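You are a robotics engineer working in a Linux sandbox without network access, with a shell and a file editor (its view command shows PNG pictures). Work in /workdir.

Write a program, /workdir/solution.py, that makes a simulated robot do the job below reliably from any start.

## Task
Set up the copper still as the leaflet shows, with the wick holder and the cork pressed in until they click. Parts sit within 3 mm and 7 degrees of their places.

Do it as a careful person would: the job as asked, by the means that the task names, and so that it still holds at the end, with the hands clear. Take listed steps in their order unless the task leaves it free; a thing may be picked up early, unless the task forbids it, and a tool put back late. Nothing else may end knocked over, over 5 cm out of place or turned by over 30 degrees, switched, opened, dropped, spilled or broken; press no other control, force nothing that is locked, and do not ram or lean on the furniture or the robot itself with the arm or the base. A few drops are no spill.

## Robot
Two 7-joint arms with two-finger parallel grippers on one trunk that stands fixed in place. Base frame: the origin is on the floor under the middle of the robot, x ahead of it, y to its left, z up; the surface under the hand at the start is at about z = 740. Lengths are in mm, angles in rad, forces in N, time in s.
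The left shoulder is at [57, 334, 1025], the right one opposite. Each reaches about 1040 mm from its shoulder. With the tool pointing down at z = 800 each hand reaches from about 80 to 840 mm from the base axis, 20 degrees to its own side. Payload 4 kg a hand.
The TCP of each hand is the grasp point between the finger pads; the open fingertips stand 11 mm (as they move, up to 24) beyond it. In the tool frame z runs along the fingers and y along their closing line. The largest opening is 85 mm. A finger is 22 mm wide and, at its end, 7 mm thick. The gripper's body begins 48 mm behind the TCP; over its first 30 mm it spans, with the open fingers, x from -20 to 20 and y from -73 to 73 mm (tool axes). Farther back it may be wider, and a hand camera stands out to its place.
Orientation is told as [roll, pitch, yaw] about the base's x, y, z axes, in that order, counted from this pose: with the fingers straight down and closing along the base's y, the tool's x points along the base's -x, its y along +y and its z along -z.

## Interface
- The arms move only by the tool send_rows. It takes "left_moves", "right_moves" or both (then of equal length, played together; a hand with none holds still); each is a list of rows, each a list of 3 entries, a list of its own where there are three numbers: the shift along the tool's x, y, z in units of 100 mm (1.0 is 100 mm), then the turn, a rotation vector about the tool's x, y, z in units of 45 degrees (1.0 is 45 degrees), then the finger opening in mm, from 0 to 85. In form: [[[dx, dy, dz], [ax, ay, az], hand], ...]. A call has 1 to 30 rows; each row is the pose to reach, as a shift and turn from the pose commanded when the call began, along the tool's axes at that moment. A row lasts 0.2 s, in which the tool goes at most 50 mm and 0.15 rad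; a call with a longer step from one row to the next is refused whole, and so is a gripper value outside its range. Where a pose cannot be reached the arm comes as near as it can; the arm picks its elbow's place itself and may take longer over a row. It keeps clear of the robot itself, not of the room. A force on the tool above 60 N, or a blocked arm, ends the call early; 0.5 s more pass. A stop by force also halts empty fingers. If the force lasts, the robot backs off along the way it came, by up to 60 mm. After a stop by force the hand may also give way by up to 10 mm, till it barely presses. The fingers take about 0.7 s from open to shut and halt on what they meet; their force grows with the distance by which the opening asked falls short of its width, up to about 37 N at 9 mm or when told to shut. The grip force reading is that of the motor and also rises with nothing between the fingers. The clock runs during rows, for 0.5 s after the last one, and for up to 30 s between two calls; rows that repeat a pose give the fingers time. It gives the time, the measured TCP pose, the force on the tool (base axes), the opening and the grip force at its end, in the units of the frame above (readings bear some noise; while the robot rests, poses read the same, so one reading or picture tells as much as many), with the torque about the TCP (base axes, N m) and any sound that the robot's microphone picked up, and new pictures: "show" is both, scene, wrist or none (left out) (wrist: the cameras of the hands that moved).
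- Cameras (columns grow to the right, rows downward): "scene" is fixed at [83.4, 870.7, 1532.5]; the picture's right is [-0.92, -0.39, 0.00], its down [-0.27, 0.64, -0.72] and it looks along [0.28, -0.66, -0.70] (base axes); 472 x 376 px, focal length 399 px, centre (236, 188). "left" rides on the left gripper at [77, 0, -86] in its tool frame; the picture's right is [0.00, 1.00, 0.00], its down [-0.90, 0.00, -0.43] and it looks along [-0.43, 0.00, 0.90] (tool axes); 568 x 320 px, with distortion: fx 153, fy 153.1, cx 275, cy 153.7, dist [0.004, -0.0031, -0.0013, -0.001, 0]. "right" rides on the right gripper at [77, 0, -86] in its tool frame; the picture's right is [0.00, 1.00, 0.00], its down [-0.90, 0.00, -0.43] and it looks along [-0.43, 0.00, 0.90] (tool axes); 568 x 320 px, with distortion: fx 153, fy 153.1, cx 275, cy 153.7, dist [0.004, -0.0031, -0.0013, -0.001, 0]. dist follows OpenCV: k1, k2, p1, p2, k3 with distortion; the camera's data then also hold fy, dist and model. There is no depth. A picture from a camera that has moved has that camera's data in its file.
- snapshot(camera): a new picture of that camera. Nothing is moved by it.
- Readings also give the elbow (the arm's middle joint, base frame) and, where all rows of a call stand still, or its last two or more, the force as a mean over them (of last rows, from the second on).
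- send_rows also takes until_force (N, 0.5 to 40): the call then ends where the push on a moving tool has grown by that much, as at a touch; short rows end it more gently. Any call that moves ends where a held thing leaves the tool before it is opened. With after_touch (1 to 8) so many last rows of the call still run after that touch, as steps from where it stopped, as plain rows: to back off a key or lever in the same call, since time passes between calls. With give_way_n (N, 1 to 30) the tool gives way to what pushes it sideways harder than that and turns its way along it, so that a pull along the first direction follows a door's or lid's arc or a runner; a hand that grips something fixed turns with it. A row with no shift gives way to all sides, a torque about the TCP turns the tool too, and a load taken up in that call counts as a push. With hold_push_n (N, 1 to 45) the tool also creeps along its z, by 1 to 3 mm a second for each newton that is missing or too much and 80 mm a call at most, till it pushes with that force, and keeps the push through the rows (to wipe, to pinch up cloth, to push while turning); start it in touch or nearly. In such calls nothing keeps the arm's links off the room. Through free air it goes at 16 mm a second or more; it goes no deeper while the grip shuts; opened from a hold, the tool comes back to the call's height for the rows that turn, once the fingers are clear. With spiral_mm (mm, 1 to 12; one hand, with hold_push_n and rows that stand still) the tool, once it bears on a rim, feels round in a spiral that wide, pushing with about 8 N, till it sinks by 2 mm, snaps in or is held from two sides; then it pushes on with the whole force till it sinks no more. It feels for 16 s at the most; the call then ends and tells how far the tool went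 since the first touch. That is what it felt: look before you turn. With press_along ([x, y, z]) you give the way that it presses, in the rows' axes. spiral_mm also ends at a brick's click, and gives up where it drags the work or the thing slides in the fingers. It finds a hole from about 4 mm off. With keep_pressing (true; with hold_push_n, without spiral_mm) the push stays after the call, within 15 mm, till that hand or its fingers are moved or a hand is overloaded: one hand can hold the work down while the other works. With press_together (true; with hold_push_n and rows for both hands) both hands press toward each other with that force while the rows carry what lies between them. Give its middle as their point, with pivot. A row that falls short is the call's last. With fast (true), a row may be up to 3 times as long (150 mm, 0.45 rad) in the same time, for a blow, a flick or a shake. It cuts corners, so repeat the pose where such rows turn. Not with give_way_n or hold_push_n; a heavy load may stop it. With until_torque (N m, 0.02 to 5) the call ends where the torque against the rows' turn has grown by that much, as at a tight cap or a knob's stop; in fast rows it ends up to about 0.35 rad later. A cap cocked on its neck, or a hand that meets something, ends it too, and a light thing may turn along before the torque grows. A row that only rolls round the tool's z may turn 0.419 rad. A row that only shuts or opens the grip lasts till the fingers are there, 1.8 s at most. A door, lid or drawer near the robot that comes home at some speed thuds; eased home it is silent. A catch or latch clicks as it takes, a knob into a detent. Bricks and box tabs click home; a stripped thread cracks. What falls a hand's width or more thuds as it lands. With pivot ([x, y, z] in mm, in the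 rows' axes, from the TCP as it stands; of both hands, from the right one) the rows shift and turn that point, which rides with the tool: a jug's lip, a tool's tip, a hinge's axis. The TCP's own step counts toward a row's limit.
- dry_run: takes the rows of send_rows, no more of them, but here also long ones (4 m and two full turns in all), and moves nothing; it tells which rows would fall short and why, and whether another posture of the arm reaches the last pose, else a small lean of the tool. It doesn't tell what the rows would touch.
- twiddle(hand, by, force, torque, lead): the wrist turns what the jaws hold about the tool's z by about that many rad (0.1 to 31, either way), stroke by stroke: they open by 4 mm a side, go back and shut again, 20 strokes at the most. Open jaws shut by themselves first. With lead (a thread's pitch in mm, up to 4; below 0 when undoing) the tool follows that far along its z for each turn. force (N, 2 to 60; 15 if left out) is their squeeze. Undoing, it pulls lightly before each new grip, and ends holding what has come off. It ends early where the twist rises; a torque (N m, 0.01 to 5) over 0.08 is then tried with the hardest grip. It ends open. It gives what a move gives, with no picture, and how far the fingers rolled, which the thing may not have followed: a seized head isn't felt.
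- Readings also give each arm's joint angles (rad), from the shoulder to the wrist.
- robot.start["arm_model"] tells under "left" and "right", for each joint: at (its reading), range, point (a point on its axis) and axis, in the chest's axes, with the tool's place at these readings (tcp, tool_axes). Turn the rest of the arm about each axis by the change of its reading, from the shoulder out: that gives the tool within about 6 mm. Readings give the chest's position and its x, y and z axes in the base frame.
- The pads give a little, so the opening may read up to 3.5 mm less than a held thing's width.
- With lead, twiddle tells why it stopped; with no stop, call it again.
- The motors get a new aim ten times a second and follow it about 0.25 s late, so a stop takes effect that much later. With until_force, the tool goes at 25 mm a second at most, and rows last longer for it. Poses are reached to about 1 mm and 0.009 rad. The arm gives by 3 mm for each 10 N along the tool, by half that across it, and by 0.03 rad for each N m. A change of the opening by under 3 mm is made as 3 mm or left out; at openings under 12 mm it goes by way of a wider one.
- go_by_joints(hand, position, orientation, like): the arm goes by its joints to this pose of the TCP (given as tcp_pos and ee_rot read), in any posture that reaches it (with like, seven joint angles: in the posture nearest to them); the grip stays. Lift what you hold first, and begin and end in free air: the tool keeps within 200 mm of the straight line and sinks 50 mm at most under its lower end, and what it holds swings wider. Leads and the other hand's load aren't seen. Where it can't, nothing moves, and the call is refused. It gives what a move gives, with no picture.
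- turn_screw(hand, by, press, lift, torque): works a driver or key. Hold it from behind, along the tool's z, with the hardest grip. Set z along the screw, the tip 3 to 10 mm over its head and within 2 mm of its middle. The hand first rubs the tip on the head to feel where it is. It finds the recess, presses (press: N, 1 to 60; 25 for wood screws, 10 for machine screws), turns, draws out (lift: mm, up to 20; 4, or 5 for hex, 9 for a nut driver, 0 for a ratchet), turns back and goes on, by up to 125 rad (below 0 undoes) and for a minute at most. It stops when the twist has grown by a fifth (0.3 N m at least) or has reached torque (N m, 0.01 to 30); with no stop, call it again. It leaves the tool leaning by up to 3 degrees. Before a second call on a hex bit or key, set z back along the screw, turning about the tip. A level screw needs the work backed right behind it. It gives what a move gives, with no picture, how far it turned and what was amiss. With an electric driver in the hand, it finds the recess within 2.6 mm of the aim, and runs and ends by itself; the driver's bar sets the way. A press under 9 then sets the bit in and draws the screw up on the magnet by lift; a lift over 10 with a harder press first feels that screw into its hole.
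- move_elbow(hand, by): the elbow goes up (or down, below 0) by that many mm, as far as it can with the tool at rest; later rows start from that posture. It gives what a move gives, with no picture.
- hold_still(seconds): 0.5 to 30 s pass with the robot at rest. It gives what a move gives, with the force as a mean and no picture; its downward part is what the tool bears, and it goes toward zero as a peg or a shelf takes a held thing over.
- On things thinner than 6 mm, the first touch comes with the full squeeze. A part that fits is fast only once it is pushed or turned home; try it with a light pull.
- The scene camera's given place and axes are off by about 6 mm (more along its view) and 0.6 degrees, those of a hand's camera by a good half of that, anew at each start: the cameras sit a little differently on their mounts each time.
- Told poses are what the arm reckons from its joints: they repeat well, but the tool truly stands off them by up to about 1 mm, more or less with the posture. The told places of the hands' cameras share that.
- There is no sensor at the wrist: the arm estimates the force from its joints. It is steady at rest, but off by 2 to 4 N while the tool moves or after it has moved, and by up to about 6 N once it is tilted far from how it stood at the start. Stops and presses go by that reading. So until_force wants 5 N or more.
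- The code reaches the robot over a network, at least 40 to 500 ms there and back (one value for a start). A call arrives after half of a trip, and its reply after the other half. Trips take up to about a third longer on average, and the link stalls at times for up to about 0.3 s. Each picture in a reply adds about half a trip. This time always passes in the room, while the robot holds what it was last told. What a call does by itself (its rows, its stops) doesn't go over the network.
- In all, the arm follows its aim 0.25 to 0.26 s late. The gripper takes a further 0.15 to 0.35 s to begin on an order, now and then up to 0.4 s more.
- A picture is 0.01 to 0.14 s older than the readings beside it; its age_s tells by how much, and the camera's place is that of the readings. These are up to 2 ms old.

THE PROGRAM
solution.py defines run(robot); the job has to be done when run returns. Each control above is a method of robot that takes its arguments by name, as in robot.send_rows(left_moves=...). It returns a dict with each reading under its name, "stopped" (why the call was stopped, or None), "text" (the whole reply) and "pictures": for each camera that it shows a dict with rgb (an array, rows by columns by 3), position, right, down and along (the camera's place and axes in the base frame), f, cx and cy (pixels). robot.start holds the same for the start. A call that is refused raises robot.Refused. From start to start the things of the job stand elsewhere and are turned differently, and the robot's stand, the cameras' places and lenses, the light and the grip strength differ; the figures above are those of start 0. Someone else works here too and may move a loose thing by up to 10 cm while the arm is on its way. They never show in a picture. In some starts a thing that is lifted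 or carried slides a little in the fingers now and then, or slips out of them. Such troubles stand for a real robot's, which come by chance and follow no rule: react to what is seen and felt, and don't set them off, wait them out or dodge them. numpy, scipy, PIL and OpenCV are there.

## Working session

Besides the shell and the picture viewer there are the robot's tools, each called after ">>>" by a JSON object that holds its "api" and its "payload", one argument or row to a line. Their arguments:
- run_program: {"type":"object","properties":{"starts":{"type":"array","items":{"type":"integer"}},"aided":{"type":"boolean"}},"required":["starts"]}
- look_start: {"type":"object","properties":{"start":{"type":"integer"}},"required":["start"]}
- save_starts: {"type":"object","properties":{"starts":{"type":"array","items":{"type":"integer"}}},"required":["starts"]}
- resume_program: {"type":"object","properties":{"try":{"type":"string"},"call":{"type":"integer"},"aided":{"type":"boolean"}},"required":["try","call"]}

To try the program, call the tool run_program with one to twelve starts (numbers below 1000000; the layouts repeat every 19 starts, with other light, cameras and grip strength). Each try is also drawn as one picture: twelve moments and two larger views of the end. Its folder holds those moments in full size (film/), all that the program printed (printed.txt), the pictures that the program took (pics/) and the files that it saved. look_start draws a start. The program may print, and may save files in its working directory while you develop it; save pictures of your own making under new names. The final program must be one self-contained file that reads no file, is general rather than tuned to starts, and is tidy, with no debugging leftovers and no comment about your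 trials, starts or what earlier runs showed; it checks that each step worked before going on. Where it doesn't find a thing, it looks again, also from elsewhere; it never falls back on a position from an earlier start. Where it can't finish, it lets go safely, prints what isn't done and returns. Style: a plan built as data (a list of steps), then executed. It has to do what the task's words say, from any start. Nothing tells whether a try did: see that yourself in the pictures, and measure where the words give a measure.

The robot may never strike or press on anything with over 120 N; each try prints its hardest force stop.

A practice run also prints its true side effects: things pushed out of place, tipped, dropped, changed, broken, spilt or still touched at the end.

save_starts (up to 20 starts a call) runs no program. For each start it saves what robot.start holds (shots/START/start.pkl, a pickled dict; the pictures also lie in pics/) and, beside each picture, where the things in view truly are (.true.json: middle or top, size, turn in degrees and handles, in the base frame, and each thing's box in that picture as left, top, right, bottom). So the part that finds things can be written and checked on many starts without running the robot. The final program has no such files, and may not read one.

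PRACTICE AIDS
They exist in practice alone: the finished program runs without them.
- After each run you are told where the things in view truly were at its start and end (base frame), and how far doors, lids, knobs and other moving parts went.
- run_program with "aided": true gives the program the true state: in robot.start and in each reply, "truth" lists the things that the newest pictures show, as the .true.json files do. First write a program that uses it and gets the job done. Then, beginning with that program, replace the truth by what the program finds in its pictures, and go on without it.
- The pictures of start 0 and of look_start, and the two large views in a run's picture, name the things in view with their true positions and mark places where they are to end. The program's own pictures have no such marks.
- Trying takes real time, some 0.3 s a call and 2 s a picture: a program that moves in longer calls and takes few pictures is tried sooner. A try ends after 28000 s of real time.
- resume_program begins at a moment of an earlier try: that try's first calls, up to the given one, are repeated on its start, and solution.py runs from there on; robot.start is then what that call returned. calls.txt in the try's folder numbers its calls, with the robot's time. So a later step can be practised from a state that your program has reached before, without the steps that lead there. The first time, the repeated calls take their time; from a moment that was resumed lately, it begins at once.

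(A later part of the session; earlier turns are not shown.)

```bash
cd /workdir && cat src/65_search.py src/70_survey.py src/75_grasp.py
```

```text
# ---------------------------------------------------------------- telling the parts apart

ON_TABLE = np.array([1, 1, 0, 0, 0, 0])
TURNING = np.array([0, 0, 0, 0, 0, 1])
LIKELY, SURE = 0.33, 0.45      # qualities of a match


def home_in(kind, place, shots, hiders, span=None):
    """From a rough place of a resting part to the true one; returns the quality (up to 1) and the pose."""
    shape, turns = kind.shape, kind.period_at(place) > 0
    shots = best_views(shots, carry(place, shape.points), 3)
    suits, place = slide(shape, place, shots, span or 6 + shape.reach / 4, hiders)
    if suits < 0.15:
        return 0.0, place
    if turns:
        centre = carry(place, shape.points.mean(0))
        place = max((slide(shape, moved(place, TURNING * yaw * min(0.3, 12 / shape.reach), centre), shots, 5, hiders)
                     for yaw in (-1, -0.5, 0, 0.5, 1)), key=first)[1]
    place, support = fit(shape, place, shots, 4 * ON_TABLE + 0.15 * TURNING * turns, hiders, (2.5, 2, 1.5, 1, 1))
    return (support + slide(shape, place, shots, 0, hiders)[0]) / 2, place


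def poses_at(kind, rests, spot, shots, hiders):
    """The three ways of resting with its middle near a spot that suit the pictures best."""
    shots, tried = best_views(shots, spot + kind.shape.points - kind.shape.middle, 2), []
    for rest in rests:
        for yaw in np.arange(0, kind.period_at(rest) + 0.01, min(0.55, 20 / kind.shape.reach)):
            place = pose(yaw=yaw) @ rest
            place[:3, 3] += np.r_[(spot - carry(place, kind.shape.middle))[:2], TABLE]
            tried.append(slide(kind.shape, place, shots, 6 + kind.shape.reach / 4, hiders))
            if tried[0][0] < 0 and len(tried) > 3 and max(tried, key=first)[0] < 0:
                break
    return [place for _, place in sorted(tried, key=first)[-3:]]


def guesses_for(name, rests, evidence, shots, hiders):
    """Places where a part may be, as (quality, thing)."""
    kind, places = KINDS[name], []
    for rest in rests:
        places += [place for score, place in evidence.matches(kind.shape, rest, kind.period_at(rest), 3) if score > 0.04]
    if kind.shape.reach < 40 and len(rests) > 1:
        spots = []
        for middle in [carry(place, kind.shape.middle) for place in places] + evidence.spots(2):
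            if all(np.linalg.norm((middle - spot)[:2]) > 12 for spot in spots):
                spots.append(middle)
        places = [place for spot in spots for place in poses_at(kind, rests, spot, shots, hiders)]
    else:
        places += [moved(place, TURNING * np.pi, carry(place, kind.shape.middle))
                   for place in places if kind.period_at(place) > THIRD]
    fits = [home_in(kind, place, shots, hiders) for place in places]
    return [(quality, Thing(name, kind.shape, place)) for quality, place in fits if quality > LIKELY]


def overlap(one, other):
    """Whether the middle of the smaller of two things lies within the larger one, seen from above."""
    small, large = sorted((one, other), key=lambda thing: thing.shape.reach)
    hull = cv2.convexHull(np.ascontiguousarray(large.body.points[:, :2]))
    return cv2.pointPolygonTest(hull, tuple(map(float, small.middle[:2])), True) > -2


def identify(names, evidence, shots, known, any_rest=False):
    """Finds these parts one by one, the surest first; returns them as (quality, thing)."""
    found, guesses, known = [], {}, list(known)
    while True:
        missing = [name for name in names if all(name != thing.name for _, thing in found)]
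        for name in missing:
            if name not in guesses:
                rests = KINDS[name].rests if any_rest else KINDS[name].usual
                guesses[name] = [guess for guess in guesses_for(name, rests, evidence, shots, known)
                                 if not any(overlap(guess[1], other) for other in known)]
        if not any(guesses[name] for name in missing):
            return found
        found.append(max((guess for name in missing for guess in guesses[name]), key=first))
        known.append(found[-1][1])
        known[-1].q = (found[-1][0], sorted([(round(g[0], 2), g[1].name) for n in missing for g in guesses[n] if overlap(g[1], known[-1]) and (g[1].name != known[-1].name or g[1].pose[:3, 2] @ known[-1].pose[:3, 2] < 0.9 or 'rack' in g[1].name and g[1].pose[:3, 0] @ known[-1].pose[:3, 0] < 0.9)])[-1:])  # DEV
        evidence.rule_out(evidence.inside(known[-1].body.points))
        guesses = {name: [guess for guess in guesses[name] if not overlap(guess[1], known[-1])] for name in missing}
        if max((guess[0] for rest in guesses.values() for guess in rest), default=0) < SURE + 0.1:
            guesses = {name: rest for name, rest in guesses.items() if rest and max(rest, key=first)[0] > SURE}


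# ---------------------------------------------------------------- getting to know the table

def best_fit(evidence, shots, shape, rest, period, outline=None, count=4):
    """Of a large shape's likeliest places the one where its edges fit best, as (quality, pose)."""
    found = [(0.0, None)]
    for score, place in evidence.matches(shape, rest, period, count):
        place, support = fit(outline or shape, place, shots, 15 * ON_TABLE + 0.1 * TURNING, spreads=(4, 3, 2, 1.5, 1))
        found.append((score + support, place))
    return max(found, key=lambda pair: pair[0])


class Crew:
    """Both hands, and what is known of the room."""

    def __init__(self, robot):
        self.link = Link(robot)
        self.hands = [Hand(self.link, "left"), Hand(self.link, "right")]
        self.hands[0].other, self.hands[1].other = self.hands[::-1]
        self.room = None

    def nearest(self, point):
        return sorted(self.hands, key=lambda hand: np.linalg.norm(point[:2] - hand.chain.shoulder[:2]))

    def overview(self):
        """Finds the table, the leaflet and the board from high above."""
        shots = [hand.look() for hand in self.hands]
        for hand in self.hands:
            hand.settle_elbow(hand.home)
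            shots.append(hand.look())
        for slant in (0.6, 0.9, 0.3):
            self.know_table(Evidence(shots, (0, -1000), (1400, 1100), 6, 0).table())
            middle = self.room.table.mean(0)
            for hand in self.hands:
                shots.append(hand.look_at(np.r_[middle + (120, 130 * hand.side), TABLE + 60], 450, slant, -0.4 * hand.side))
            evidence = Evidence(shots, (0, -1000), (1400, 1100), 6, 110)
            self.know_table(evidence.table())
            evidence.rule_out(~evidence.inside(self.room.table))
            upright, leaflet = best_fit(evidence, shots, LEAFLET_FOOT, pose(yaw=-0.7) @ LEAFLET_REST, 1.4, LEAFLET)
            flat, board = best_fit(evidence, shots, BOARD, np.eye(4), 2 * np.pi)
            note("overview", self.room.table.min(0).round(), self.room.table.max(0).round(), round(upright, 2), leaflet[:2, 3].round(), round(flat, 2), board[:2, 3].round(), round(np.degrees(yaw_of(board))))  # DEV
            if min(upright, flat) > 0.55:
                self.room.add(Thing("leaflet", LEAFLET, leaflet, 8))
                self.room.add(Thing("board", BOARD, board))
                self.room.floor = TABLE + 100
                return
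        raise Trouble("the board or the leaflet is not to be seen")

    def know_table(self, table):
        if table is None:
            raise Trouble("the table is not to be seen")
        self.room = Room(table)
        for hand in self.hands:
            hand.room = self.room

    def calibrate(self, hand):
        """Corrects how the hand's camera sits, by views of the board from several sides."""
        board = self.room.things["board"]
        bearing = np.arctan2(*(board.middle - hand.chain.shoulder)[1::-1])
        shots = [hand.look_at(board.middle, 210, slant, bearing + hand.side * yaw)
                 for yaw, slant in ((0.6, 0.7), (1.6, 0.15), (3.0, 0.0), (4.4, 0.3), (5.5, 0.55))]
        fits = []
        for flip in (0, np.pi):
            hand.mount.fix = np.eye(4)
            place, support = fit(BOARD, board.pose @ pose(yaw=flip), shots, 10 * ON_TABLE + 0.05 * TURNING,
                                 mount=hand.mount, spreads=(9, 7, 6, 5, 4, 3, 2, 1.5, 1, 1, 0.7))
            fits.append((support, place, hand.mount.fix))
        support, place, hand.mount.fix = max(fits, key=lambda result: result[0])
        note("calibrate", [round(f[0], 2) for f in fits], place[:2, 3].round(1), hand.mount.fix[:3, 3].round(1), np.degrees(turn_vector(hand.mount.fix[:3, :3])).round(2))  # DEV
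        board.put(place)
        return shots

    def scan(self, hand):
        """Pictures from above of the hand's half of the table."""
        low, high = self.room.table.min(0), self.room.table.max(0)
        leaflet, shots = self.room.things["leaflet"], []
        for column, y in enumerate((low[1] + high[1]) / 2 + hand.side * np.array([95, 290, 485])):
            for x in (low[0] + np.array([90, 275, 460]))[::1 if column % 2 else -1]:
                target = np.array([x, y, TABLE + 20])
                behind, beside, _ = carry(inverse(pose(leaflet.pose[:3, 3], yaw=yaw_of(leaflet.pose))), target)
                if abs(beside) < 210 and behind > -40:
                    target[0] -= behind + 40
                shots.append(hand.look_at(target, 235))
        return shots

    def evidence(self, shots, low=(0, -2000), high=(2000, 2000)):
        table = self.room.table
        return Evidence(shots, np.maximum(low, table.min(0) - (50, 0)), np.minimum(high, table.max(0)), 2.5, 100,
                        self.room.things.values(), table)

    def survey(self):
        """Finds all that is on the table."""
        self.overview()
        shots = [shot for hand in self.hands[::-1] for shot in self.calibrate(hand) + self.scan(hand)]
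        evidence = self.evidence(shots)
        for _, whole in identify(RACKS, evidence, shots, self.room.things.values()):
            rack, parts = RACKS[whole.name]
            self.room.add(Thing(whole.name, rack, whole.pose))
            for name, at in parts.items():
                self.room.add(Thing(name, KINDS[name].shape, whole.pose @ pose(at)))
        for _, thing in identify(LOOSE, evidence, shots, self.room.things.values()):
            self.room.add(thing)
        self.room.floor = TABLE + 15

    def seek(self, name, around):
        """Finds a part that is not where it was taken to be: near a point first, then all over the table."""
        self.room.things.pop(name, None)
        self.room.floor = TABLE + 100
        hand, shots = self.nearest(around)[0], []
        for offset in ((0, 0), (80, 0), (-40, 70), (-40, -70)):
            shots.append(hand.look_at(np.r_[around[:2] + offset, TABLE + 20], 235))
        found = identify([name], self.evidence(shots, around[:2] - 220, around[:2] + 220), shots,
                         self.room.things.values(), any_rest=True)
        if not found:
            shots = [shot for hand in self.hands for shot in self.scan(hand)]
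            found = identify([name], self.evidence(shots), shots, self.room.things.values(), any_rest=True)
        if not found:
            raise Trouble(f"the {name} is not to be found")
        note("seek", name, round(found[0][0], 2), found[0][1].pose[:3, 3], np.degrees(tilt_of(found[0][1].pose)))  # DEV
        self.room.floor = TABLE + 15
        return self.room.add(found[0][1])


# ---------------------------------------------------------------- choosing how to take a part

@dataclass(eq=False)
class Hold:
    """One way of having a part in the fingers: the tool's pose in the part's frame, the part's width,
    and the middle of where the pads touch it."""
    cost: float
    shape: Shape
    tool: np.ndarray
    width: float
    pivot: np.ndarray

    @cached_property
    def clean(self):
        """Whether nothing but the pads touches the part."""
        boxes = np.vstack([finger_boxes(self.width + 3), HAND_BOXES])
        return box_clearance(boxes, carry(inverse(self.tool), self.shape.points)) > 1


@dataclass
class Berth:
    """Where a part is while it is taken or let go of, and how wide the fingers open there."""
    cost: float
    place: np.ndarray
    opening: float


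@dataclass
class Transfer:
    """Which hand takes a part how, where from and where to."""
    cost: float
    hand: Hand
    hold: Hold
    start: Berth
    end: Berth


@lru_cache(maxsize=None)
def holds_of(kind):
    """The ways in which the pads get a good line on a part, in families that have the tool turned alike."""
    families = []
    for grip in kind.grips:
        line, tip = np.linspace(grip.start, grip.end, 60), fingertip(grip.width)
        span = np.linalg.norm(line[-1] - line[0])
        step = 1.5 if span < 14 else 3.0
        offsets = np.array(list(itertools.product(np.arange(-12, 13, step), (0,), np.arange(-3, 9 + min(span, 20), step))))
        for flip, lean in itertools.product((0, np.pi) if kind.period or not grip.leans else (0,),
                                            np.arange(-10, 11) / 4 if grip.leans else (0,)):
            axes, family = turn(grip.turned) @ tool_axes(flip, lean), []
            x, _, z = np.moveaxis((line - line[-1]) @ axes - offsets[:, None], -1, 0)
            touches = (np.abs(x) < PAD - 1) & (z < -1) & (z > -30)
            for i in np.flatnonzero(touches.mean(1) * span > 5):
                aside, deep = x[i, touches[i]].mean(), -z[i, touches[i]].mean()
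                cost = 10 / (touches[i].mean() * span) + abs(aside) / 15 + 1 / deep + deep / 100
                family.append(Hold(cost, kind.shape, pose(line[-1] + axes @ (offsets[i] - UP * tip), axes),
                                   grip.width, line[touches[i]].mean(0)))
            families.append(sorted(family, key=lambda hold: hold.cost))
    return [family for family in families if family]


def spins_of(kind, place):
    """The poses that a part at this place has when it is turned into itself."""
    if kind.period:
        return [place @ pose(yaw=yaw) for yaw in np.arange(0, WHOLE - 0.1, kind.period)]
    level = np.arctan2(place[2, 1], place[2, 0]) if tilt_of(place) > 0.1 else -yaw_of(place)
    return [place @ pose(yaw=level + yaw) for yaw in np.arange(36) * WHOLE / 36]


@lru_cache(maxsize=None)
def hand_skin(width, opening):
    """Points on the open fingers; and on the whole hand, with the fingertips as they close to a width."""
    fingers = np.vstack([skin(*box, 4.0) for box in finger_boxes(opening)[[0, 1, 5, 6]]])
    coarse = np.vstack([finger_boxes(opening)[[2, 3, 4, 7, 8, 9]], HAND_BOXES]) + [[-3], [3]]
    others = [skin(*box, 4.0) for box in finger_boxes(width)[::5]] + [skin(*box, 12.0) for box in coarse]
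    return len(fingers), np.vstack([fingers, *others]).T.astype(np.float32)


class Site:
    """A place where a part is to be taken or left, straight from above.  It keeps how high
    the hand has to stay round it, for several clearances."""
    CLEARANCES, DREADS = (1.5, 3, 5, 8), (np.inf, 4.0, 1.0, 0.3, 0.0)
    SPAN = 330

    def __init__(self, room, thing, place, rise=50.0):
        self.kind, self.rise = KINDS[thing.name], rise
        self.places = np.array(spins_of(self.kind, place))
        self.corner = np.r_[place[:2, 3] - self.SPAN - 0.5, 0]
        others = self.relief(np.vstack([body.points + UP * 2 * body.margin for body in room.bodies([thing])]), 13)
        self.heights = np.stack([cv2.dilate(others, disc(c)).ravel() + c / 2.5 for c in self.CLEARANCES])
        self.own = cv2.dilate(self.relief(carry(place, thing.shape.points), 5), disc(1)).ravel()
        self.turns, self.strain, self.berth = map(lru_cache(maxsize=None), (self.turns, self.strain, self.berth))

    def relief(self, points, gap):
        """The greatest height of the points over each square millimetre, with narrow gaps closed."""
        heights = np.full((2 * self.SPAN,) * 2, TABLE, np.float32)
        cells = (points - self.corner)[:, :2].astype(int)
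        within = ((cells >= 0) & (cells < 2 * self.SPAN)).all(1)
        np.maximum.at(heights, tuple(cells[within].T), points[within, 2].astype(np.float32))
        return cv2.morphologyEx(heights, cv2.MORPH_CLOSE, np.ones((gap, gap)))

    def crowding(self, tool, width, opening):
        """What it costs that the hand comes near to things."""
        fingers, points = hand_skin(width, opening)
        x, y, z = np.float32(tool[:3, :3]) @ points + np.float32(tool[:3, 3] - self.corner)[:, None]
        cells = x.astype(int) * 2 * self.SPAN + y.astype(int)
        if (z[:fingers] < self.own.take(cells[:fingers])).any():
            return np.inf
        return self.DREADS[(z > self.heights.take(cells, axis=1, mode="clip")).all(1).sum()]

    def turns(self, hand, lead):
        """The part's spins that suit a family of holds, the likeliest first, with what their slants cost."""
        tools = self.places @ lead.tool
        outward = unit((tools[0, :3, 3] - hand.chain.shoulder) * (1, 1, 0))
        tilts, rolls = np.arccos(np.clip(-tools[:, 2, 2], -1, 1)), np.abs(tools[:, 2, 1])
        costs = 0.7 * tilts ** 2 + 0.1 * (1 - tools[:, :3, 0] @ outward) + 5 * rolls ** 2
        return [(costs[i], i) for i in np.argsort(costs) if tilts[i] < 1.65 and rolls[i] < 0.55]

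    def strain(self, hand, lead, spin):
        """What the arm's posture costs for a family of holds, down there and above."""
        tools = [shifted(self.places[spin] @ lead.tool, UP * up) for up in (self.rise, 0)]
        if not hand.chain.in_reach(tools[0]) or hand.clearance(tools[0], HAND_BOXES) < ROOMY + 2:
            return np.inf
        ease = min(hand.ease(hand.chain.posture(tool)) for tool in tools)
        return 2 * max(0, 0.55 - ease) if ease > LEEWAY else np.inf

    def berth(self, hand, lead, hold):
        """The best way for a hand to be here with a hold, or None."""
        best, limit = None, 8.0
        tips = carry(hold.tool, corners(finger_boxes(hold.width)[::5]).reshape(-1, 3))
        lowest = (self.places[:, 2, :3] @ tips.T).min(1) + self.places[:, 2, 3]
        for slant, spin in self.turns(hand, lead):
            if slant >= limit:
                break
            base = slant + self.strain(hand, lead, spin) if lowest[spin] > TABLE + 0.6 else np.inf
            for extra, pinch in ((6, 1.2), (10, 0.3), (15, 0.0)):
                if base + pinch < limit:
                    opening = min(max(hold.width + extra, 14), 85)
                    cost = base + pinch + self.crowding(self.places[spin] @ hold.tool, hold.width, opening)
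                    if cost < limit:
                        best, limit = Berth(cost, self.places[spin], opening), cost - 0.03
        return best


def plan_transfer(hands, here, there, limit, backward=False):
    """The best way under the limit for one of the hands to bring a part from one site to another, or None.
    backward: the second site is the likelier one to rule a hold out."""
    best, options = None, []
    for family, hand in itertools.product(holds_of(here.kind), hands):
        turns = [site.turns(hand, family[0]) for site in (here, there)]
        if all(turns):
            options.append((family[0].cost + turns[0][0][0] + turns[1][0][0], family, hand))
    for least, family, hand in sorted(options, key=first):
        sites, lead = (there, here) if backward else (here, there), family[0]
        if least >= limit or not all(any(site.strain(hand, lead, spin) < np.inf for _, spin in site.turns(hand, lead))
                                     for site in sites):
            continue
        for hold in family:
            cost, berths = least + hold.cost - lead.cost, []
            for site in sites:
                berth = cost < limit and hold.clean and site.berth(hand, lead, hold)
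                cost += berth.cost - site.turns(hand, lead)[0][0] if berth else np.inf
                berths.append(berth)
            if cost < limit:
                best, limit = Transfer(cost, hand, hold, *berths[::-1 if backward else 1]), 0.93 * cost
    return best


def free_spots(room, thing):
    """Open places on the table, those that are roomy and near to the thing first."""
    others = np.vstack([body.points[::3, :2] for body in room.bodies([thing])])
    low, high = room.table.min(0) + 70, room.table.max(0) - 110
    grid = np.stack(np.meshgrid(*[np.arange(a, b, 25) for a, b in zip(low, high)]), -1).reshape(-1, 2)
    free = cKDTree(others).query(grid)[0] - thing.shape.reach
    worth = (np.minimum(free, 110) - np.linalg.norm(grid - thing.middle[:2], axis=1) / 8
             - np.maximum(np.linalg.norm(np.abs(grid) - (57, 250), axis=1) - 520, 0))
    spots = []
    for i in np.argsort(-worth):
        if free[i] > 20 and len(spots) < 6 and all(np.linalg.norm(grid[i] - spot) > 90 for spot in spots):
            spots.append(grid[i])
    return spots


def plan_relay(hands, thing, here, there, limit):
    """The best way to set a thing down in the open so that it can be brought on from there, or None."""
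    best, room, kind = None, hands[0].room, here.kind
    rests = sorted(kind.rests, key=lambda rest: abs(tilt_of(rest) - min(tilt_of(thing.pose), np.pi / 2)))
    for rest, spot in itertools.product(rests, free_spots(room, thing)):
        for yaw in np.arange(0, max(kind.period_at(rest), 0.1), np.pi / 3):
            place = pose(yaw=yaw) @ rest
            place[:3, 3] += (*(spot - carry(place, kind.shape.middle)[:2]), TABLE)
            stop = Site(room, thing, place)
            relay = plan_transfer(hands, here, stop, limit - 1.5)
            onward = relay and plan_transfer(hands, stop, there, limit - relay.cost, backward=True)
            if onward:
                best, limit = relay, 0.9 * (relay.cost + onward.cost)
                best.total = relay.cost + onward.cost  # DEV
        if best:
            return best
    return None
```

```bash
cd /workdir && cat src/80_plan.py src/85_build.py dev/rec.py dev/e7.py; cat t34.py t36.py
```

```text
# ---------------------------------------------------------------- the plan

@dataclass(frozen=True)
class Step:
    """A part, the things that take it, where its origin ends on the board, and how deep it goes into them."""
    part: str
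    onto: tuple
    seat: tuple
    depth: float
    clicks: bool = False


PLAN = [
    Step("lamp", ("board",), (BOILER_X, 0, 18), 3.5),
    Step("flask", ("board",), (COOLER_X, 0, 18), 3.5),
    Step("wick holder", ("lamp",), (BOILER_X, 0, 37), 8, clicks=True),
    Step("funnel", ("flask",), (COOLER_X, 0, 56), 12),
    *[Step(leg, ("board",), tuple(socket), 12) for leg, socket in zip(LEGS, thirds(52, BOILER_X, 20))],
    Step("trivet", ("board",), (BOILER_X, 0, 72), 12),
    Step("tripod", ("board",), (COOLER_X, 0, 18), 8),
    Step("boiler", ("trivet",), (BOILER_X, 0, 76), 8),
    Step("can", ("tripod",), (COOLER_X, 0, 102), 8),
    Step("sieve", ("boiler",), (BOILER_X, 0, 131), 14),
    Step("coil", ("can",), (COOLER_X, 0, 92), 20),
    Step("column", ("boiler",), (BOILER_X, 0, 135), 10),
    Step("lid", ("coil",), (COOLER_X, 0, 190), 28),
    Step("basket", ("column",), (BOILER_X, 0, 153), 38),
    Step("dome", ("column",), (BOILER_X, 0, 181), 10),
    Step("pipe", ("dome", "coil"), (5, 0, 209), 10),
    Step("cork", ("pipe",), (BOILER_X, 0, 258), 9, clicks=True),
    Step("thermometer", ("cork",), (BOILER_X, 0, 258), 22)]


# ---------------------------------------------------------------- handling the parts

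class Lost(Trouble):
    """A part is not where it was taken to be."""


def mouth_of(thing):
    """Where the thing takes the next part, in its own frame."""
    return np.array([-67.0 if thing.name == "pipe" else 0, 0, thing.shape.points[:, 2].max()])


class Builder(Crew):
    """Carries out the steps of the plan."""

    def others(self, thing):
        return [other for other in [*self.room.things.values(), *(hand.load for hand in self.hands)]
                if other and other is not thing]

    def nominal(self, name):
        return self.room.things["board"].pose @ pose(next(step.seat for step in PLAN if step.part == name))

    # -- taking

    def sight(self, thing, shots, turns):
        """Corrects a thing's pose by pictures from straight above; returns how well its edges fit."""
        place, support = fit(thing.shape, thing.pose, shots, (3, 3, 2, 0, 0, 0.1 * turns), self.others(thing))
        note("sight", thing.name, round(support, 2), place[:3, 3] - thing.pose[:3, 3], round(np.degrees(turn_vector(place[:3, :3] @ thing.pose[:3, :3].T)[2]), 1), show=[(thing.name, place)])  # DEV
        thing.put(shifted(place, UP * (thing.pose - place)[2, 3]))
        return support

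    def locate(self, hand, thing, facing):
        """Looks at a loose thing from close above and corrects its pose."""
        top = np.r_[thing.middle[:2], thing.body.high[2]]
        shot = hand.look_at(top, 110 + thing.shape.reach / 2, 0.0, facing)
        if self.sight(thing, [shot], KINDS[thing.name].period_at(thing.pose) > 0) < 0.25:
            raise Lost(f"the {thing.name} has been moved")

    def choose(self, thing, step):
        """The next transfer that brings a thing toward its seat, and whether it gets there with it."""
        short, rise = UP * 3.5 * step.clicks, step.depth + 25
        here, there = Site(self.room, thing, thing.pose), Site(self.room, thing, shifted(self.nominal(step.part), short), rise)
        direct = plan_transfer(self.hands, here, there, 12)
        relay = (not direct or direct.start.cost > 1.5) and plan_relay(
            self.hands, thing, here, there, direct.cost + 1 if direct else 18)
        if not (direct or relay):
            raise Trouble(f"there is no way to take the {thing.name}")
        rough = relay or direct
        if relay:
            there = Site(self.room, thing, relay.end.place)
        else:
            seat = self.measure(rough.hand, step, heading_of(rough.end.place @ rough.hold.tool))
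            there = Site(self.room, thing, shifted(seat, short), rise)
        self.locate(rough.hand, thing, heading_of(rough.start.place @ rough.hold.tool))
        plan = plan_transfer([rough.hand], Site(self.room, thing, thing.pose), there, 14)
        if not plan:
            raise Trouble(f"the {thing.name} lies otherwise than it seemed")
        note("plan", "relay" if relay else "", plan.hand.name, np.array([plan.hold.cost, plan.start.cost, plan.end.cost]), "tilts", np.degrees([np.pi - tilt_of(b.place @ plan.hold.tool) for b in (plan.start, plan.end)]).round(), "w", plan.hold.width, plan.start.opening, plan.end.opening)  # DEV
        return plan, not relay

    def pick(self, thing, plan):
        hand, hold, place = plan.hand, plan.hold, plan.start.place
        tool, hand.opening = place @ hold.tool, plan.start.opening
        hand.travel(hand.clear_above(tool, 20))
        seen, support = fit(thing.shape, place, [hand.look()], 3 * ON_TABLE, self.others(thing))
        note("hover", round(support, 2), (seen[:3, 3] - place[:3, 3]) @ tool[:3, :3], show=[(thing.name, seen)])  # DEV
        if support < 0.2 or np.linalg.norm(seen[:3, 3] - place[:3, 3]) > 4:
            raise Lost(f"the {thing.name} has been moved")
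        if hand.feel_to(tool, 5, 9) > 2.5:
            hand.rise()
            raise Lost(f"the fingers met something on their way to the {thing.name}")
        e0 = (hand.pose[:3, 3] - tool[:3, 3]) @ tool[:3, :3]  # DEV
        hand.grip(0)
        note("grip", e0, (hand.pose[:3, 3] - tool[:3, 3]) @ tool[:3, :3], "gap", round(hand.gap - hold.width, 1), hand.reading("force"))  # DEV
        if not -4.5 < hand.gap - hold.width < 3:
            hand.grip(plan.start.opening)
            hand.rise()
            raise Lost(f"the fingers did not get the {thing.name}")
        planned, seen = inverse(hold.tool), inverse(hand.pose) @ place
        slip = np.r_[carry(seen, hold.pivot) - carry(planned, hold.pivot), turn_vector(seen[:3, :3] @ planned[:3, :3].T)]
        hand.hold, hand.pivot = moved(planned, slip * (1, 0, 1, 0, 1, 0), carry(planned, hold.pivot)), hold.pivot
        hand.load = self.room.things.pop(thing.name)
        hand.seen = None
        self.check_hold(hand, hand.look(), "gripped")
        hand.rise()

    def check_hold(self, hand, shot, tag=""):
        """Corrects how the load sits in the fingers, if a picture shows that it has slid."""
        thing = hand.load
        frame = pose(carry(thing.pose, hand.pivot), shot.tool[:3, :3])
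        slack = np.array([2, 1, 2, 0.005, 0.1, 0.03 if KINDS[thing.name].period else 0.005])
        start = thing.pose if hand.seen is None else shot.tool @ hand.seen
        held, s0 = fit(thing.shape, start, [shot], slack * (0.1, 1, 0.1, 1, 0.05, 1), self.others(thing), (2, 1.5, 1, 1), frame)
        seen, support = fit(thing.shape, start, [shot], slack, self.others(thing), (4, 3, 2, 1.5, 1, 1), frame)
        d, d0 = [inverse(frame) @ p @ inverse(thing.pose) @ frame for p in (seen, held)]  # DEV
        tip = np.linalg.norm(seen[:3, 3] - held[:3, 3])
        note("hold", tag, round(s0, 2), d0[:3, 3], np.degrees(turn_vector(d0[:3, :3]))[1:], round(support, 2), d[:3, 3], np.degrees(turn_vector(d[:3, :3]))[1:], "tip", round(tip, 1), "gap", round(hand.gap, 1), show=[(thing.name, seen)], expect=thing.pose)  # DEV
        if hand.seen is None:
            hand.seen = inverse(shot.tool) @ held
            hand.hold[1, 3] += (carry(hand.seen, hand.pivot) - carry(hand.hold, hand.pivot))[1]
        elif tip > 2 and support > s0 + 0.1:
            note("slid")  # DEV

    # -- setting down

    def measure(self, hand, step, facing):
        """The pose in which a part fits the things that are to take it, as this hand's camera sees them."""
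        board, parents = self.room.things["board"], [self.room.things[name] for name in step.onto]
        if parents == [board]:
            shot = hand.look_at(carry(board.pose, (*step.seat[:2], 25)), 140, 0.0, facing)
            self.sight(board, [shot], 0.1)
            return board.pose @ pose(step.seat)
        should, are = [], []
        for parent in parents:
            shot = hand.look_at(carry(parent.pose, mouth_of(parent)), 140, 0.0, facing)
            self.sight(board, [shot], 0.1)
            self.sight(parent, [shot], 0)
            should.append(carry(self.nominal(parent.name), mouth_of(parent)) * (1, 1, 0))
            are.append(carry(parent.pose, mouth_of(parent)) * (1, 1, 0))
            note("parent", parent.name, (are[-1] - should[-1])[:2])  # DEV
        centre, off = np.mean(should, 0), np.mean(are, 0) - np.mean(should, 0)
        yaw = np.cross(should - centre, np.subtract(are, should))[:, 2].sum() / (np.square(should - centre).sum() + 1)
        return moved(self.nominal(step.part), np.r_[off, UP * yaw], centre)

    def insert(self, hand, step, place):
        """Lowers the load into its seat; where it meets a rim, it feels round for the way in."""
        place = shifted(place, OFFSET())  # DEV
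        hand.travel(hand.clear_above(place @ inverse(hand.hold), step.depth + 4))
        enough = max(2.0, step.depth * 0.3)
        for attempt in range(4):
            self.check_hold(hand, hand.look(), "above")
            tool = place @ inverse(hand.hold)
            hand.feel_to(shifted(tool, UP * (step.depth + 3)), 5, 9)
            note("near", hand.pose[:3, 3] - hand.aim[:3, 3], round((hand.pose - tool)[2, 3] - step.depth - 3, 1))  # DEV
            left = hand.feel_to(shifted(tool, -UP * 4), 1.3, 6) - 4
            note("insert", "err", (hand.pose[:3, 3] - tool[:3, 3])[:2], "left", round(left, 1), hand.reading("force"), hand.reading("torque") * 100, hand.link.readings["stopped"] is not None)  # DEV
            for spiral in (None, 4):
                if left > enough:
                    self.check_hold(hand, hand.look(), "rim")
                    t0 = hand.link.readings["t"]  # DEV
                    reply = hand.push(8, spiral)
                    left = hand.pose[2, 3] - tool[2, 3]
                    note("spiral" if spiral else "push", hand.pose[:3, 3] - tool[:3, 3], hand.reading("force"), round(reply["t"] - t0), said(reply))  # DEV
            if step.clicks:
                self.check_hold(hand, hand.look(), "rim")
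                reply = hand.push(20)
                left = hand.pose[2, 3] - tool[2, 3]
                note("push20", hand.pose[:3, 3] - tool[:3, 3], hand.reading("force"), said(reply))  # DEV
            self.check_hold(hand, hand.look(), "after")
            if left < enough or step.depth < 4:
                return
            hand.rise()
        raise Trouble(f"the {step.part} does not go in")

    def let_go(self, hand, opening):
        thing = hand.load
        thing.put(hand.pose @ hand.hold)
        hand.load = None
        self.room.add(thing)
        hand.grip(opening)
        hand.rise()

    def set_down(self, hand, plan):
        tool = plan.end.place @ inverse(hand.hold)
        hand.travel(hand.clear_above(tool, 15))
        self.check_hold(hand, hand.look(), "above")
        hand.feel_to(shifted(plan.end.place @ inverse(hand.hold), -UP * 0.5), 3, 7)
        thing = hand.load
        self.let_go(hand, plan.end.opening)
        thing.put(plan.end.place)

    def press(self, hand, thing):
        """Pushes a part home with the shut fingertips, till it clicks."""
        top = carry(thing.pose, mouth_of(thing)) + UP * fingertip(0)
        hand.opening = 0
        tools = [pose(top, tool_axes(heading_of(hand.aim) + yaw, lean))
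                 for lean in (0, 0.2, -0.2, 0.4, -0.4) for yaw in np.array([0, 1, -1, 2, -2, 3, -3, 4, -4, 6]) * np.pi / 6]
        tool = next((tool for tool in tools if hand.ease(hand.chain.posture(shifted(tool, UP * 25))) > LEEWAY + 0.1), None)
        if tool is None:
            raise Trouble(f"the {thing.name} is out of reach")
        hand.travel(hand.clear_above(tool, 15))
        left = hand.feel_to(shifted(tool, -UP * 8), 2, 7) - 8
        before = said(hand.link.readings)  # DEV
        reply = hand.push(38)
        note("press", round(left, 1), round(hand.pose[2, 3] - tool[2, 3], 1), hand.reading("force"), before, said(reply))  # DEV
        hand.rise()
        hand.opening = 30

    def inspect(self, hand, step):
        """Looks whether a part sits in its place."""
        thing = self.room.things[step.part]
        nominal = self.nominal(step.part)
        shots = [hand.look(), hand.look_at(np.r_[thing.middle[:2], thing.body.high[2]], 125, 0.0, heading_of(hand.aim))]
        start = pose(np.r_[thing.pose[:2, 3], nominal[2, 3]], yaw=yaw_of(thing.pose))
        place, support = fit(thing.shape, start, shots, (2, 2, 2, 0.04, 0.04, 0.05 * (KINDS[step.part].period > 0)), self.others(thing))
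        note("inspect", round(support, 2), "moved", place[:2, 3] - start[:2, 3], "off", place[:3, 3] - nominal[:3, 3], "tilt", round(np.degrees(tilt_of(place)), 1), show=[(thing.name, place)], shots=2)  # DEV
        thing.put(pose(np.r_[place[:2, 3], nominal[2, 3]], yaw=yaw_of(place)))

    def fetch_and_fit(self, step):
        thing = self.room.things.get(step.part) or self.seek(step.part, self.room.things["board"].middle)
        plan, arrives = self.choose(thing, step)
        hand = plan.hand
        self.pick(thing, plan)
        if not arrives:
            self.set_down(hand, plan)
            return False
        self.insert(hand, step, plan.end.place)
        self.let_go(hand, plan.end.opening)
        if step.clicks:
            thing.put(pose(np.r_[thing.pose[:2, 3], self.nominal(step.part)[2, 3]]))
            self.press(hand, thing)
        self.inspect(hand, step)
        return True

    def carry_out(self, step):
        note("STEP", step.part)  # DEV
        for _ in range(6):
            try:
                if self.fetch_and_fit(step):
                    return
            except Dropped as reason:
                note("TROUBLE", reason)  # DEV
                hand = next(hand for hand in self.hands if hand.load)
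                hand.load, hand.opening = None, 40
                self.seek(step.part, hand.pose[:3, 3])
            except Lost as reason:
                note("TROUBLE", reason)  # DEV
                self.seek(step.part, self.room.things[step.part].middle)
        raise Trouble("it did not work out in several attempts")


import pickle as _pk, time as _time
np.set_printoptions(precision=1, suppress=True, linewidth=200, floatmode='fixed')
_REC=[None]
class Rec:
    """records all calls"""
    def __init__(s,robot):
        s._r=robot;s.start=robot.start;s.Refused=robot.Refused;s.tag='';s.f=open('log.pkl','wb');s.last=robot.start;s.n=0;s.put(('start',{},robot.start));_REC[0]=s;s.crew=None;s.txt=open('notes.txt','w')
    def put(s,x): _pk.dump(x,s.f);s.f.flush()
    def __getattr__(s,n):
        f=getattr(s._r,n)
        def g(**kw):
            t=_time.time();r=f(**kw);r['real']=_time.time()-t;r['tag']=s.tag;s.n+=1
            if 'left_tcp_pos' not in r: s.put((n,kw,{**{k:v for k,v in s.last.items() if k.startswith(('left_','right_','t'))},**r,'noread':1}))
            else: s.last=r;s.put((n,kw,r))
            return r
        return g
def state_of(c):
    return dict(fix={h.name:h.mount.fix for h in c.hands},table=c.room.table,things={k:t.pose for k,t in c.room.things.items()},opening={h.name:h.opening for h in c.hands},home={h.name:h.is_parked for h in c.hands},loads={h.name:(h.load.name,h.hold,h.pivot) for h in c.hands if h.load})
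def note(*a,**k):
    s=_REC[0]
    if not s: return
    line=' '.join(str(x) for x in (s.n,)+a);print(line,file=s.txt,flush=True)
    if a[0] in('TROUBLE','seek','END'): print(line)
    s.put(('note',dict(k,line=line,what=a[0],state=state_of(s.crew) if s.crew and s.crew.room else None),{}))
def said(r): return [l for l in r["text"].split("\n") if not l.startswith(("left_", "right_", "chest", "t:","left j","right j"))]
import os as _os
_K=int((_os.getcwd().split('start')+['0'])[1]);_rng=np.random.default_rng(_K)
def OFFSET(): return np.zeros(3)
def run(robot):
    import traceback
    t0=_time.process_time();rec=Rec(robot);c=rec.crew=Builder(rec)
    try:
        c.survey();note('END','survey cpu',round(_time.process_time()-t0),set(LOOSE)-set(c.room.things))
        for step in PLAN: c.carry_out(step)
    except Exception as e: note('END',step.part if 'step' in dir() else '',repr(e),traceback.format_exc() if not isinstance(e,Trouble) else '')
    note('END','cpu',round(_time.process_time()-t0),'t',rec.last['t'])
from t36 import *
LV,AR=.5,.7
def grain(shot):
    light=shot.light
    gx,gy=[cv2.Sobel(light,cv2.CV_32F,*d,scale=1/8) for d in ((1,0),(0,1))]
    xx,yy,xy=(gx*gx).sum(2),(gy*gy).sum(2),(gx*gy).sum(2)
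    grey=np.maximum(light.mean(2),.004);level=LV*GAMMA*grey*(0.1+0.024*grey**(-1/GAMMA))
    around=cv2.GaussianBlur(xx+yy,(0,0),1.5)
    return np.dstack([xx-yy,2*xy])/(0.5*(xx+yy)+around*AR+level**2)[...,None]*~shot.blind[...,None]
def scores(shot,shape,places,hiders):
    out=[];G=grain(shot)
    cloud=np.vstack([carry(p,shape.points[::9]) for p in places[::3]]);flat=shot.project(cloud);low,high=np.clip([flat.min(0)-2,flat.max(0)+2],0,shot.size)
    step=max(np.sqrt(np.prod(high-low+1))/45,1)
    grid=np.stack(np.meshgrid(*[np.arange(a,b,step) for a,b in zip(low,high)]),-1).reshape(-1,2);grid=grid[shot.sees(grid)];rays=shot.rays(grid)
    M=shot.materials[tuple(np.round(grid).astype(int).T[::-1])]/255
    for p in places:
        eye=carry(inverse(p),shot.eye)
        P,W,plain=shape.outline(eye,p[2,:3],max(1.5*np.linalg.norm(eye-shape.middle)/153,shape.reach/40));P,W=carry(p,P),W@p[:3,:3].T
        k=~hidden(P,shot.eye,hiders)&shot.sees(shot.project(P));P,W,plain=P[k],W[k],plain[k]
        if len(P):
            px=shot.project(P);t=unit(shot.project(P+.1*W)-px);dbl=np.c_[t[:,1]**2-t[:,0]**2,-2*t[:,0]*t[:,1]]
            e=(sample(G,px[None])[0]*dbl).sum(1);w=np.maximum(plain,.5)*(.1+abs(t[:,0]));e,w=e@w,w.sum()
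        else: e=w=0
        d,f=shape.cast(eye,rays@p[:3,:3]);k=f>=0;k[k]=~hidden(shot.eye+rays[k]*d[k,None],shot.eye,hiders)
        m=shape.materials[f[k]]
        out.append((e,w,M[k,m].sum(),M[k,GREEN].sum(),k.sum()))
    return np.array(out)
if __name__=='__main__':
    D=pickle.load(open('holds.pkl','rb'));out=[];t0=time.time()
    for run,name,ref,hold,pivot,L in D:
        shape=KINDS[name].shape;far=np.linalg.norm(shape.points-pivot,axis=1).max();TH=np.arange(-12,13)*min(.06,2/far);S=np.arange(-12,13.)
        for n,tag,s,oth in [(0,'ref',ref,{})]+L:
            tight(s,width(name,hold))
            place=s.tool@hold;c=carry(place,pivot);g0=s.tool[:3,:3]@-ref.tool[2,:3]
            hiders=[Thing(k,shape_of(k),p) for k,p in oth.items() if k!=name and np.linalg.norm(p[:3,3]-place[:3,3])<120 and k not in('leaflet','board') and tag in('rim','after')]
            places=[shifted(place,g0*x) for x in S]+[moved(place,np.r_[0,0,0,s.tool[:3,1]*th],c) for th in TH]+([shifted(place,-UP*x) for x in S] if g0[2]>-.95 else [])
            out.append(dict(run=run,name=name,n=n,tag=tag,R=scores(s,shape,places,hiders).reshape(-1,25,5),TH=TH,far=far))
            s.__dict__.pop('light',0);s.__dict__.pop('materials',0)
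    print(time.time()-t0,len(out));pickle.dump(out,open('vol.pkl','wb'))
from nv import *
def tight(s,gap):
    b=finger_boxes(gap);b[:5,0,1]=np.maximum(b[:5,0,1],gap/2);b[5:,1,1]=np.minimum(b[5:,1,1],-gap/2)
    s.blind=s.cover(carry(s.tool,corners(np.vstack([b,[[(-38,-43,-150),(24,43,-64)]]]))),0)
def width(name,hold): 
    return min((g for g in KINDS[name].grips),key=lambda g:abs(abs(hold[1,2])-(not g.leans))+np.linalg.norm(carry(hold,np.mean([g.start,g.end],0))-(0,0,10))/100).width
if __name__=='__main__':
  D=pickle.load(open('holds.pkl','rb'));ims=[]
  for run,name,ref,hold,pivot,L in D:
    if run==sys.argv[1] and name.split()[0] not in('second','third'):
        sh=KINDS[name].shape
        for s,it in ((L[0][2],1),):
            p=s.tool@hold;sz=np.clip(2.6*sh.reach*153/np.linalg.norm(s.eye-carry(p,sh.middle)),50,330)
            s.rgb=s.rgb.copy();tight(s,width(name,hold))
            if it: s.rgb[s.blind]=s.rgb[s.blind]*.8+(30,0,0)
            ims.append(overlay(s,[(sh,p)]*it,carry(p,sh.middle),sz,350))
  sheet(ims[:20],5)
```

```bash
cd /workdir && cat t35.py; echo ------; cat hd.py; echo ------; cat nv.py; echo -----; cat ns.py; echo ----; cat vt.py; echo ----; cat t24.py all24.sh; echo ----; cat fake.py; echo; cat ed.py; df -h /workdir | tail -1
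```

```text
import pickle,numpy as np,collections,sys
np.set_printoptions(precision=2,suppress=True,linewidth=200)
V=pickle.load(open('vol.pkl','rb'));lam,mu,e0,c0=map(float,sys.argv[1].split(','));R=collections.defaultdict(list);X=np.arange(-12,13.)
for v in V:
    if v['tag'] not in sys.argv[2].split(','): continue
    e,w,m,g,k=np.moveaxis(v['R'],-1,0)
    S=(e-e0*w)/(w[0,12]+3)+(lam*(m-c0*k)-mu*g)/(k[0,12]+10)
    near=S[:,10:15].max();near0=S[0,10:15].max();far=np.where(abs(X)>=4,S,-9);far[1]=np.where(abs(v['TH'])*np.minimum(v['far'],40)>4.5,S[1],-9)
    if len(sys.argv)>3: far[[0]+[2]*(len(far)>2)]=-9
    else: far[1]=-9
    a,i=np.unravel_index(far.argmax(),far.shape)
    R[v['name'].split()[-1]].append((round(float(far.max()-near0),2),v['run'][2]+':'+v['run'][9:],v['n'],'spg'[a]+str(int(X[i] if a!=1 else np.degrees(v['TH'][i])))))
for k,l in R.items():
    l.sort(reverse=True);print(k,len(l),'med %.2f'%(np.median([x[0] for x in l])),*['%.2f %s/%d %s |'%x for x in l[:4]])
------
# in-hand dataset: [(run,name,ref shot,hold,pivot,[(n,tag,shot,others)])]
from nv import *
def holds(runs):
    D=[]
    for run in runs:
        N,log=notes(run)
        for n,kw,pics in N:
            if kw['what'] in('hold','own'):
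                s=mkshot(pics[-1],kw);name=kw['show'][0][0];tag=kw['line'].split()[2] if kw['what']=='hold' else 'own'
                x,y=np.round(s.project(carry(s.tool,(0,0,10)))).astype(int)
                others={k:p for k,p in kw['state']['things'].items()}
                if tag=='gripped':
                    _,hold,pivot=kw['state']['loads'][s.arm];D.append((run,name,s,hold,pivot,[]))
                else: D[-1][5].append((n,tag,s,others))
    return D
if __name__=='__main__':
    D=holds([r.split('/')[-1] for r in sorted(glob.glob('runs/01[34]_*'))]);print(len(D),sum(len(d[5]) for d in D));pickle.dump(D,open('holds.pkl','wb'))
------
# python3 nv.py RUN regex [size] [from] [to] [raw]: sheet of the pictures that notes refer to
from vt import *
import re
def shape_of(n): return {'board':BOARD,'leaflet':LEAFLET,'leg rack':LEG_RACK,'pipe rack':PIPE_RACK}.get(n) or KINDS[n].shape
def notes(run):
    log=readlog(run);pics=[];out=[];n=0
    for name,k,r in log:
        if name=='note':
            out.append((n,k,pics[-3:]))
        else:
            n+=name!='start'
            for a,p in r.get('pictures',{}).items():
                if a!='scene': pics.append((a,p,r))
    return out,log
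def mkshot(x,k):
    a,p,r=x;s=Shot(p,toolpose(r,a),r[a+'_finger_gap'],Mount(k['state']['fix'][a]));s.arm=a;return s
if __name__=='__main__':
    ims=[];a=sys.argv;size=float(a[3]) if len(a)>3 else 0;lo,hi=(int(a[4]),int(a[5])) if len(a)>5 else (0,9999)
    for run in a[1].split(','):
      N,log=notes(run)
      for n,k,pics in N:
        if lo<=n<=hi and re.search(a[2],k['line']) and 'show' in k:
            for x in pics[-k.get('shots',1):]:
                s=mkshot(x,k);items=[(shape_of(m),p) for m,p in k['show']];sh,p=items[0]
                sz=size or np.clip(3.2*sh.reach*153/np.linalg.norm(s.eye-carry(p,sh.middle)),50,330)
                im=overlay(s,[] if len(a)>6 else items,carry(p,sh.middle),sz,300)
                cv2.putText(im,run[-2:]+' '+k['line'][:26],(2,12),0,.45,(255,255,255));ims.append(im)
    print(len(ims));sheet(ims[:24],min(6,len(ims)))
-----
# python3 ns.py RUN : compact notes, one line per step
import sys,re,glob
for run in sys.argv[1:]:
  for d in sorted(glob.glob(f'/workdir/runs/{run}')+glob.glob(f'/workdir/runs/{run}_*')):
    print('==',d[14:],end='')
    for l in open(d+'/notes.txt'):
        l=re.sub(r'\[ +','[',re.sub(' +',' ',l.strip()));w=l.split(' ',2)
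        if len(w)<2: print(l);continue
        n,k,rest=(w+[''])[:3];snap=' SNAP'*('heard: snap' in rest)+' THUD'*('thud' in rest)+' CLICK'*('click' in rest)
        v=re.findall(r'\[[^\[\]]*\]',rest)
        if k=='STEP': print(f'\n{n} {rest[:6]}:',end='')
        elif k=='plan': print(' '+('RELAY ' if 'relay' in rest else '')+re.search('left|right',rest)[0][0]+v[1].replace('.0',''),end='')
        elif k=='insert': print(f" ins{v[0]}{re.search(r'left (\S+)',rest)[1]}",end='')
        elif k in('push','push20','spiral'): print(f" {k}{v[0]}{snap}{' HELD'*('two sides' in rest)}",end='')
        elif k=='press': print(' press',*rest.split()[:2],snap,end='')
        elif k=='inspect': print(f" q{rest[:4]} off{v[1]} t{rest.split()[-1]}",end='')
        elif k=='slid': print(' SLID',end='')
        elif k in('TROUBLE','seek','END','!'): print(f' <{n} {k} {rest[:150]}>',end='')
    print()
----
import pickle,glob,sys,time
import numpy as np
np.set_printoptions(precision=2,suppress=True,linewidth=160)
for f in sorted(glob.glob('/workdir/src/[0-9]*.py')): exec(compile(open(f).read(),f,'exec'))
def toolpose(r,n): return pose(r[n+'_tcp_pos'],Rotation.from_euler('xyz',r[n+'_ee_rot']).as_matrix()@np.diag([-1.,1,-1]))
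def rundir(run): return (glob.glob(f'/workdir/runs/{run}')+glob.glob(f'/workdir/runs/{run}_*'))[0]
def readlog(run):
    f=open(rundir(run)+'/log.pkl','rb');log=[]
    try:
        while 1: log.append(pickle.load(f))
    except (EOFError,pickle.UnpicklingError): pass
    return log[0] if isinstance(log[0],list) else log
def load(run):
    log=readlog(run);M={'left':Mount(),'right':Mount()};S=[]
    for i,(n,k,r) in enumerate(log):
        for a,p in r.get('pictures',{}).items():
            if a in M:
                s=Shot(p,toolpose(r,a),r[a+'_finger_gap'],M[a]);s.tag=r.get('tag','');s.arm=a;s.gap=r[a+'_finger_gap'];s.reply=r;s.i=i;S.append(s)
    return S,M,log
def overlay(shot,items,centre=None,size=60,out=420,gain=1.0):
    c=shot.project(carry(items[0][1],items[0][0].middle) if centre is None else np.array(centre,float))
    k=out/size;A=np.array([[k,0,out/2-k*c[0]],[0,k,out/2-k*c[1]]])
    im=cv2.warpAffine(shot.rgb[...,::-1],A,(out,out),flags=cv2.INTER_CUBIC)
    im=np.clip(255*(im/255.)**0.75*gain,0,255).astype('u1')
    for sh,pl in items:
        e=carry(inverse(pl),shot.eye)
        P,_,w=sh.outline(e,pl[2,:3],np.linalg.norm(e-sh.middle)/153/k*7)
        for (u,v),q in zip(shot.project(carry(pl,P))@A[:,:2].T+A[:,2],w):
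            if abs(u)<5000 and abs(v)<5000: cv2.circle(im,(int(u*8),int(v*8)),7,(255,255,0) if q>.5 else (255,0,255),-1,cv2.LINE_AA,3)
    return im
def sheet(ims,cols,name='a'):
    ims=list(ims)
    while len(ims)%cols: ims.append(ims[0]*0)
    cv2.imwrite(f'/workdir/v/{name}.png',np.vstack([np.hstack(ims[j:j+cols]) for j in range(0,len(ims),cols)]))
def note(*a,**k): pass
def said(r): return ''
def OFFSET(): return np.zeros(3)
----
# dry run of motion on the fake robot (no vision)
from t20 import *
import vt,fake,t20
G=Builder.carry_out.__globals__
G['fit']=lambda shape,place,*a,**k:(place,.7);G['home_in']=lambda kind,place,*a,**k:(.7,place)
G['Shot']=lambda pic,tool,gap,mount:type('S',(),{'tool':tool})
for k in map(int,sys.argv[1:]):
    f,c=setup(k);c.__class__=Builder;t=time.time()
    f.r['left_force']=f.r['right_force']=[0,0,0];f.r['stopped']=None;f.r['left_torque']=f.r['right_torque']=[0,0,0]
    for h in c.hands: h.settle_elbow(h.home)
    op=Builder.pick
    def pick(s,thing,plan): f.width=plan.hold.width;op(s,thing,plan)
    c.pick=lambda *a:pick(c,*a)
    try:
        for st in PLAN: c.carry_out(st)
    except Trouble as e: import traceback;print('  ',st.part,e,[(x.name,x.lineno) for x in traceback.extract_tb(e.__traceback__)][2:],[h.aim[:3,3].round() for h in c.hands])
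    print(k,f.n,'calls',round(f.t),'sim s',round(time.time()-t),'cpu',flush=True)
export OMP_NUM_THREADS=1 OPENBLAS_NUM_THREADS=1; (timeout 560 python3 t24.py 0 1 2 3 4 5 6 7 8 > o1.txt 2>&1 &  timeout 560 python3 t24.py 9 10 11 12 13 14 15 16 17 18 > o2.txt 2>&1; wait); cat o1.txt o2.txt
----
from vt import *
class Fake:
    class Refused(Exception): pass
    def __init__(f,k):
        s=f.start=pickle.load(open(f'/workdir/shots/{k%19}/start.pkl','rb'));f.r=dict(s);f.n=0;f.t=0
        f.ch={n:Chain(s['arm_model'][n],np.array(s['chest position'])) for n in('left','right')};f.q={n:f.ch[n].rest.copy() for n in f.ch};f.aim={n:f.ch[n].tool for n in f.ch}
    def set(f,n,P,g=None):
        f.aim[n]=P;f.r=dict(f.r);f.r.update({n+'_tcp_pos':P[:3,3].tolist(),n+'_ee_rot':Rotation.from_matrix(P[:3,:3]@tool_axes(0)).as_euler('xyz').tolist(),n+'_joint angles':f.q[n].tolist()})
        if g is not None: f.r[n+'_finger_gap']=g
    def send_rows(f,**k):
        f.n+=1
        for n in f.ch:
            if n+'_moves' not in k: continue
            A=L=f.aim[n];assert len(k[n+'_moves'])<=30;f.t+=.8+.2*len(k[n+'_moves'])
            for d,a,g in k[n+'_moves']:
                P=A@pose(np.array(d)*100,turn(np.array(a)*np.pi/4));q=f.ch[n].step(f.q[n],P)
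                D=inverse(L)@P;assert np.linalg.norm(D[:3,3])<=50 and np.linalg.norm(turn_vector(D[:3,:3]))<=.15,D;L=P
                if f.ch[n].leeway(q)<0: print('LEEWAY',n,P[:3,3].round(),q)
                if q is not None: f.q[n]=q
            f.set(n,P,g if g or not hasattr(f,"width") else f.width)
        return dict(f.r)
    def go_by_joints(f,hand,position,orientation,like):
        f.n+=1;f.t+=2;f.q[hand]=np.array(like);f.set(hand,pose(position,Rotation.from_euler('xyz',orientation).as_matrix()@tool_axes(0)));return dict(f.r)
    def snapshot(f,camera): f.n+=1;f.t+=.5;return {'pictures':f.start['pictures'],'text':''}

def sub(f,a,b,n=1):
    f='/workdir/src/'+f if not f.startswith(('/','dev')) else f
    s=open(f).read();assert s.count(a)>=1,(f,a);open(f,'w').write(s.replace(a,b) if n==0 else s.replace(a,b,n))
def cut(f,a,b,new):
    f='/workdir/src/'+f
    s=open(f).read();i=s.index(a);j=s.index(b,i+1) if b else len(s);open(f,'w').write(s[:i]+new+s[j:])
/dev/vda        252G  4.1G   78G   6% /
```

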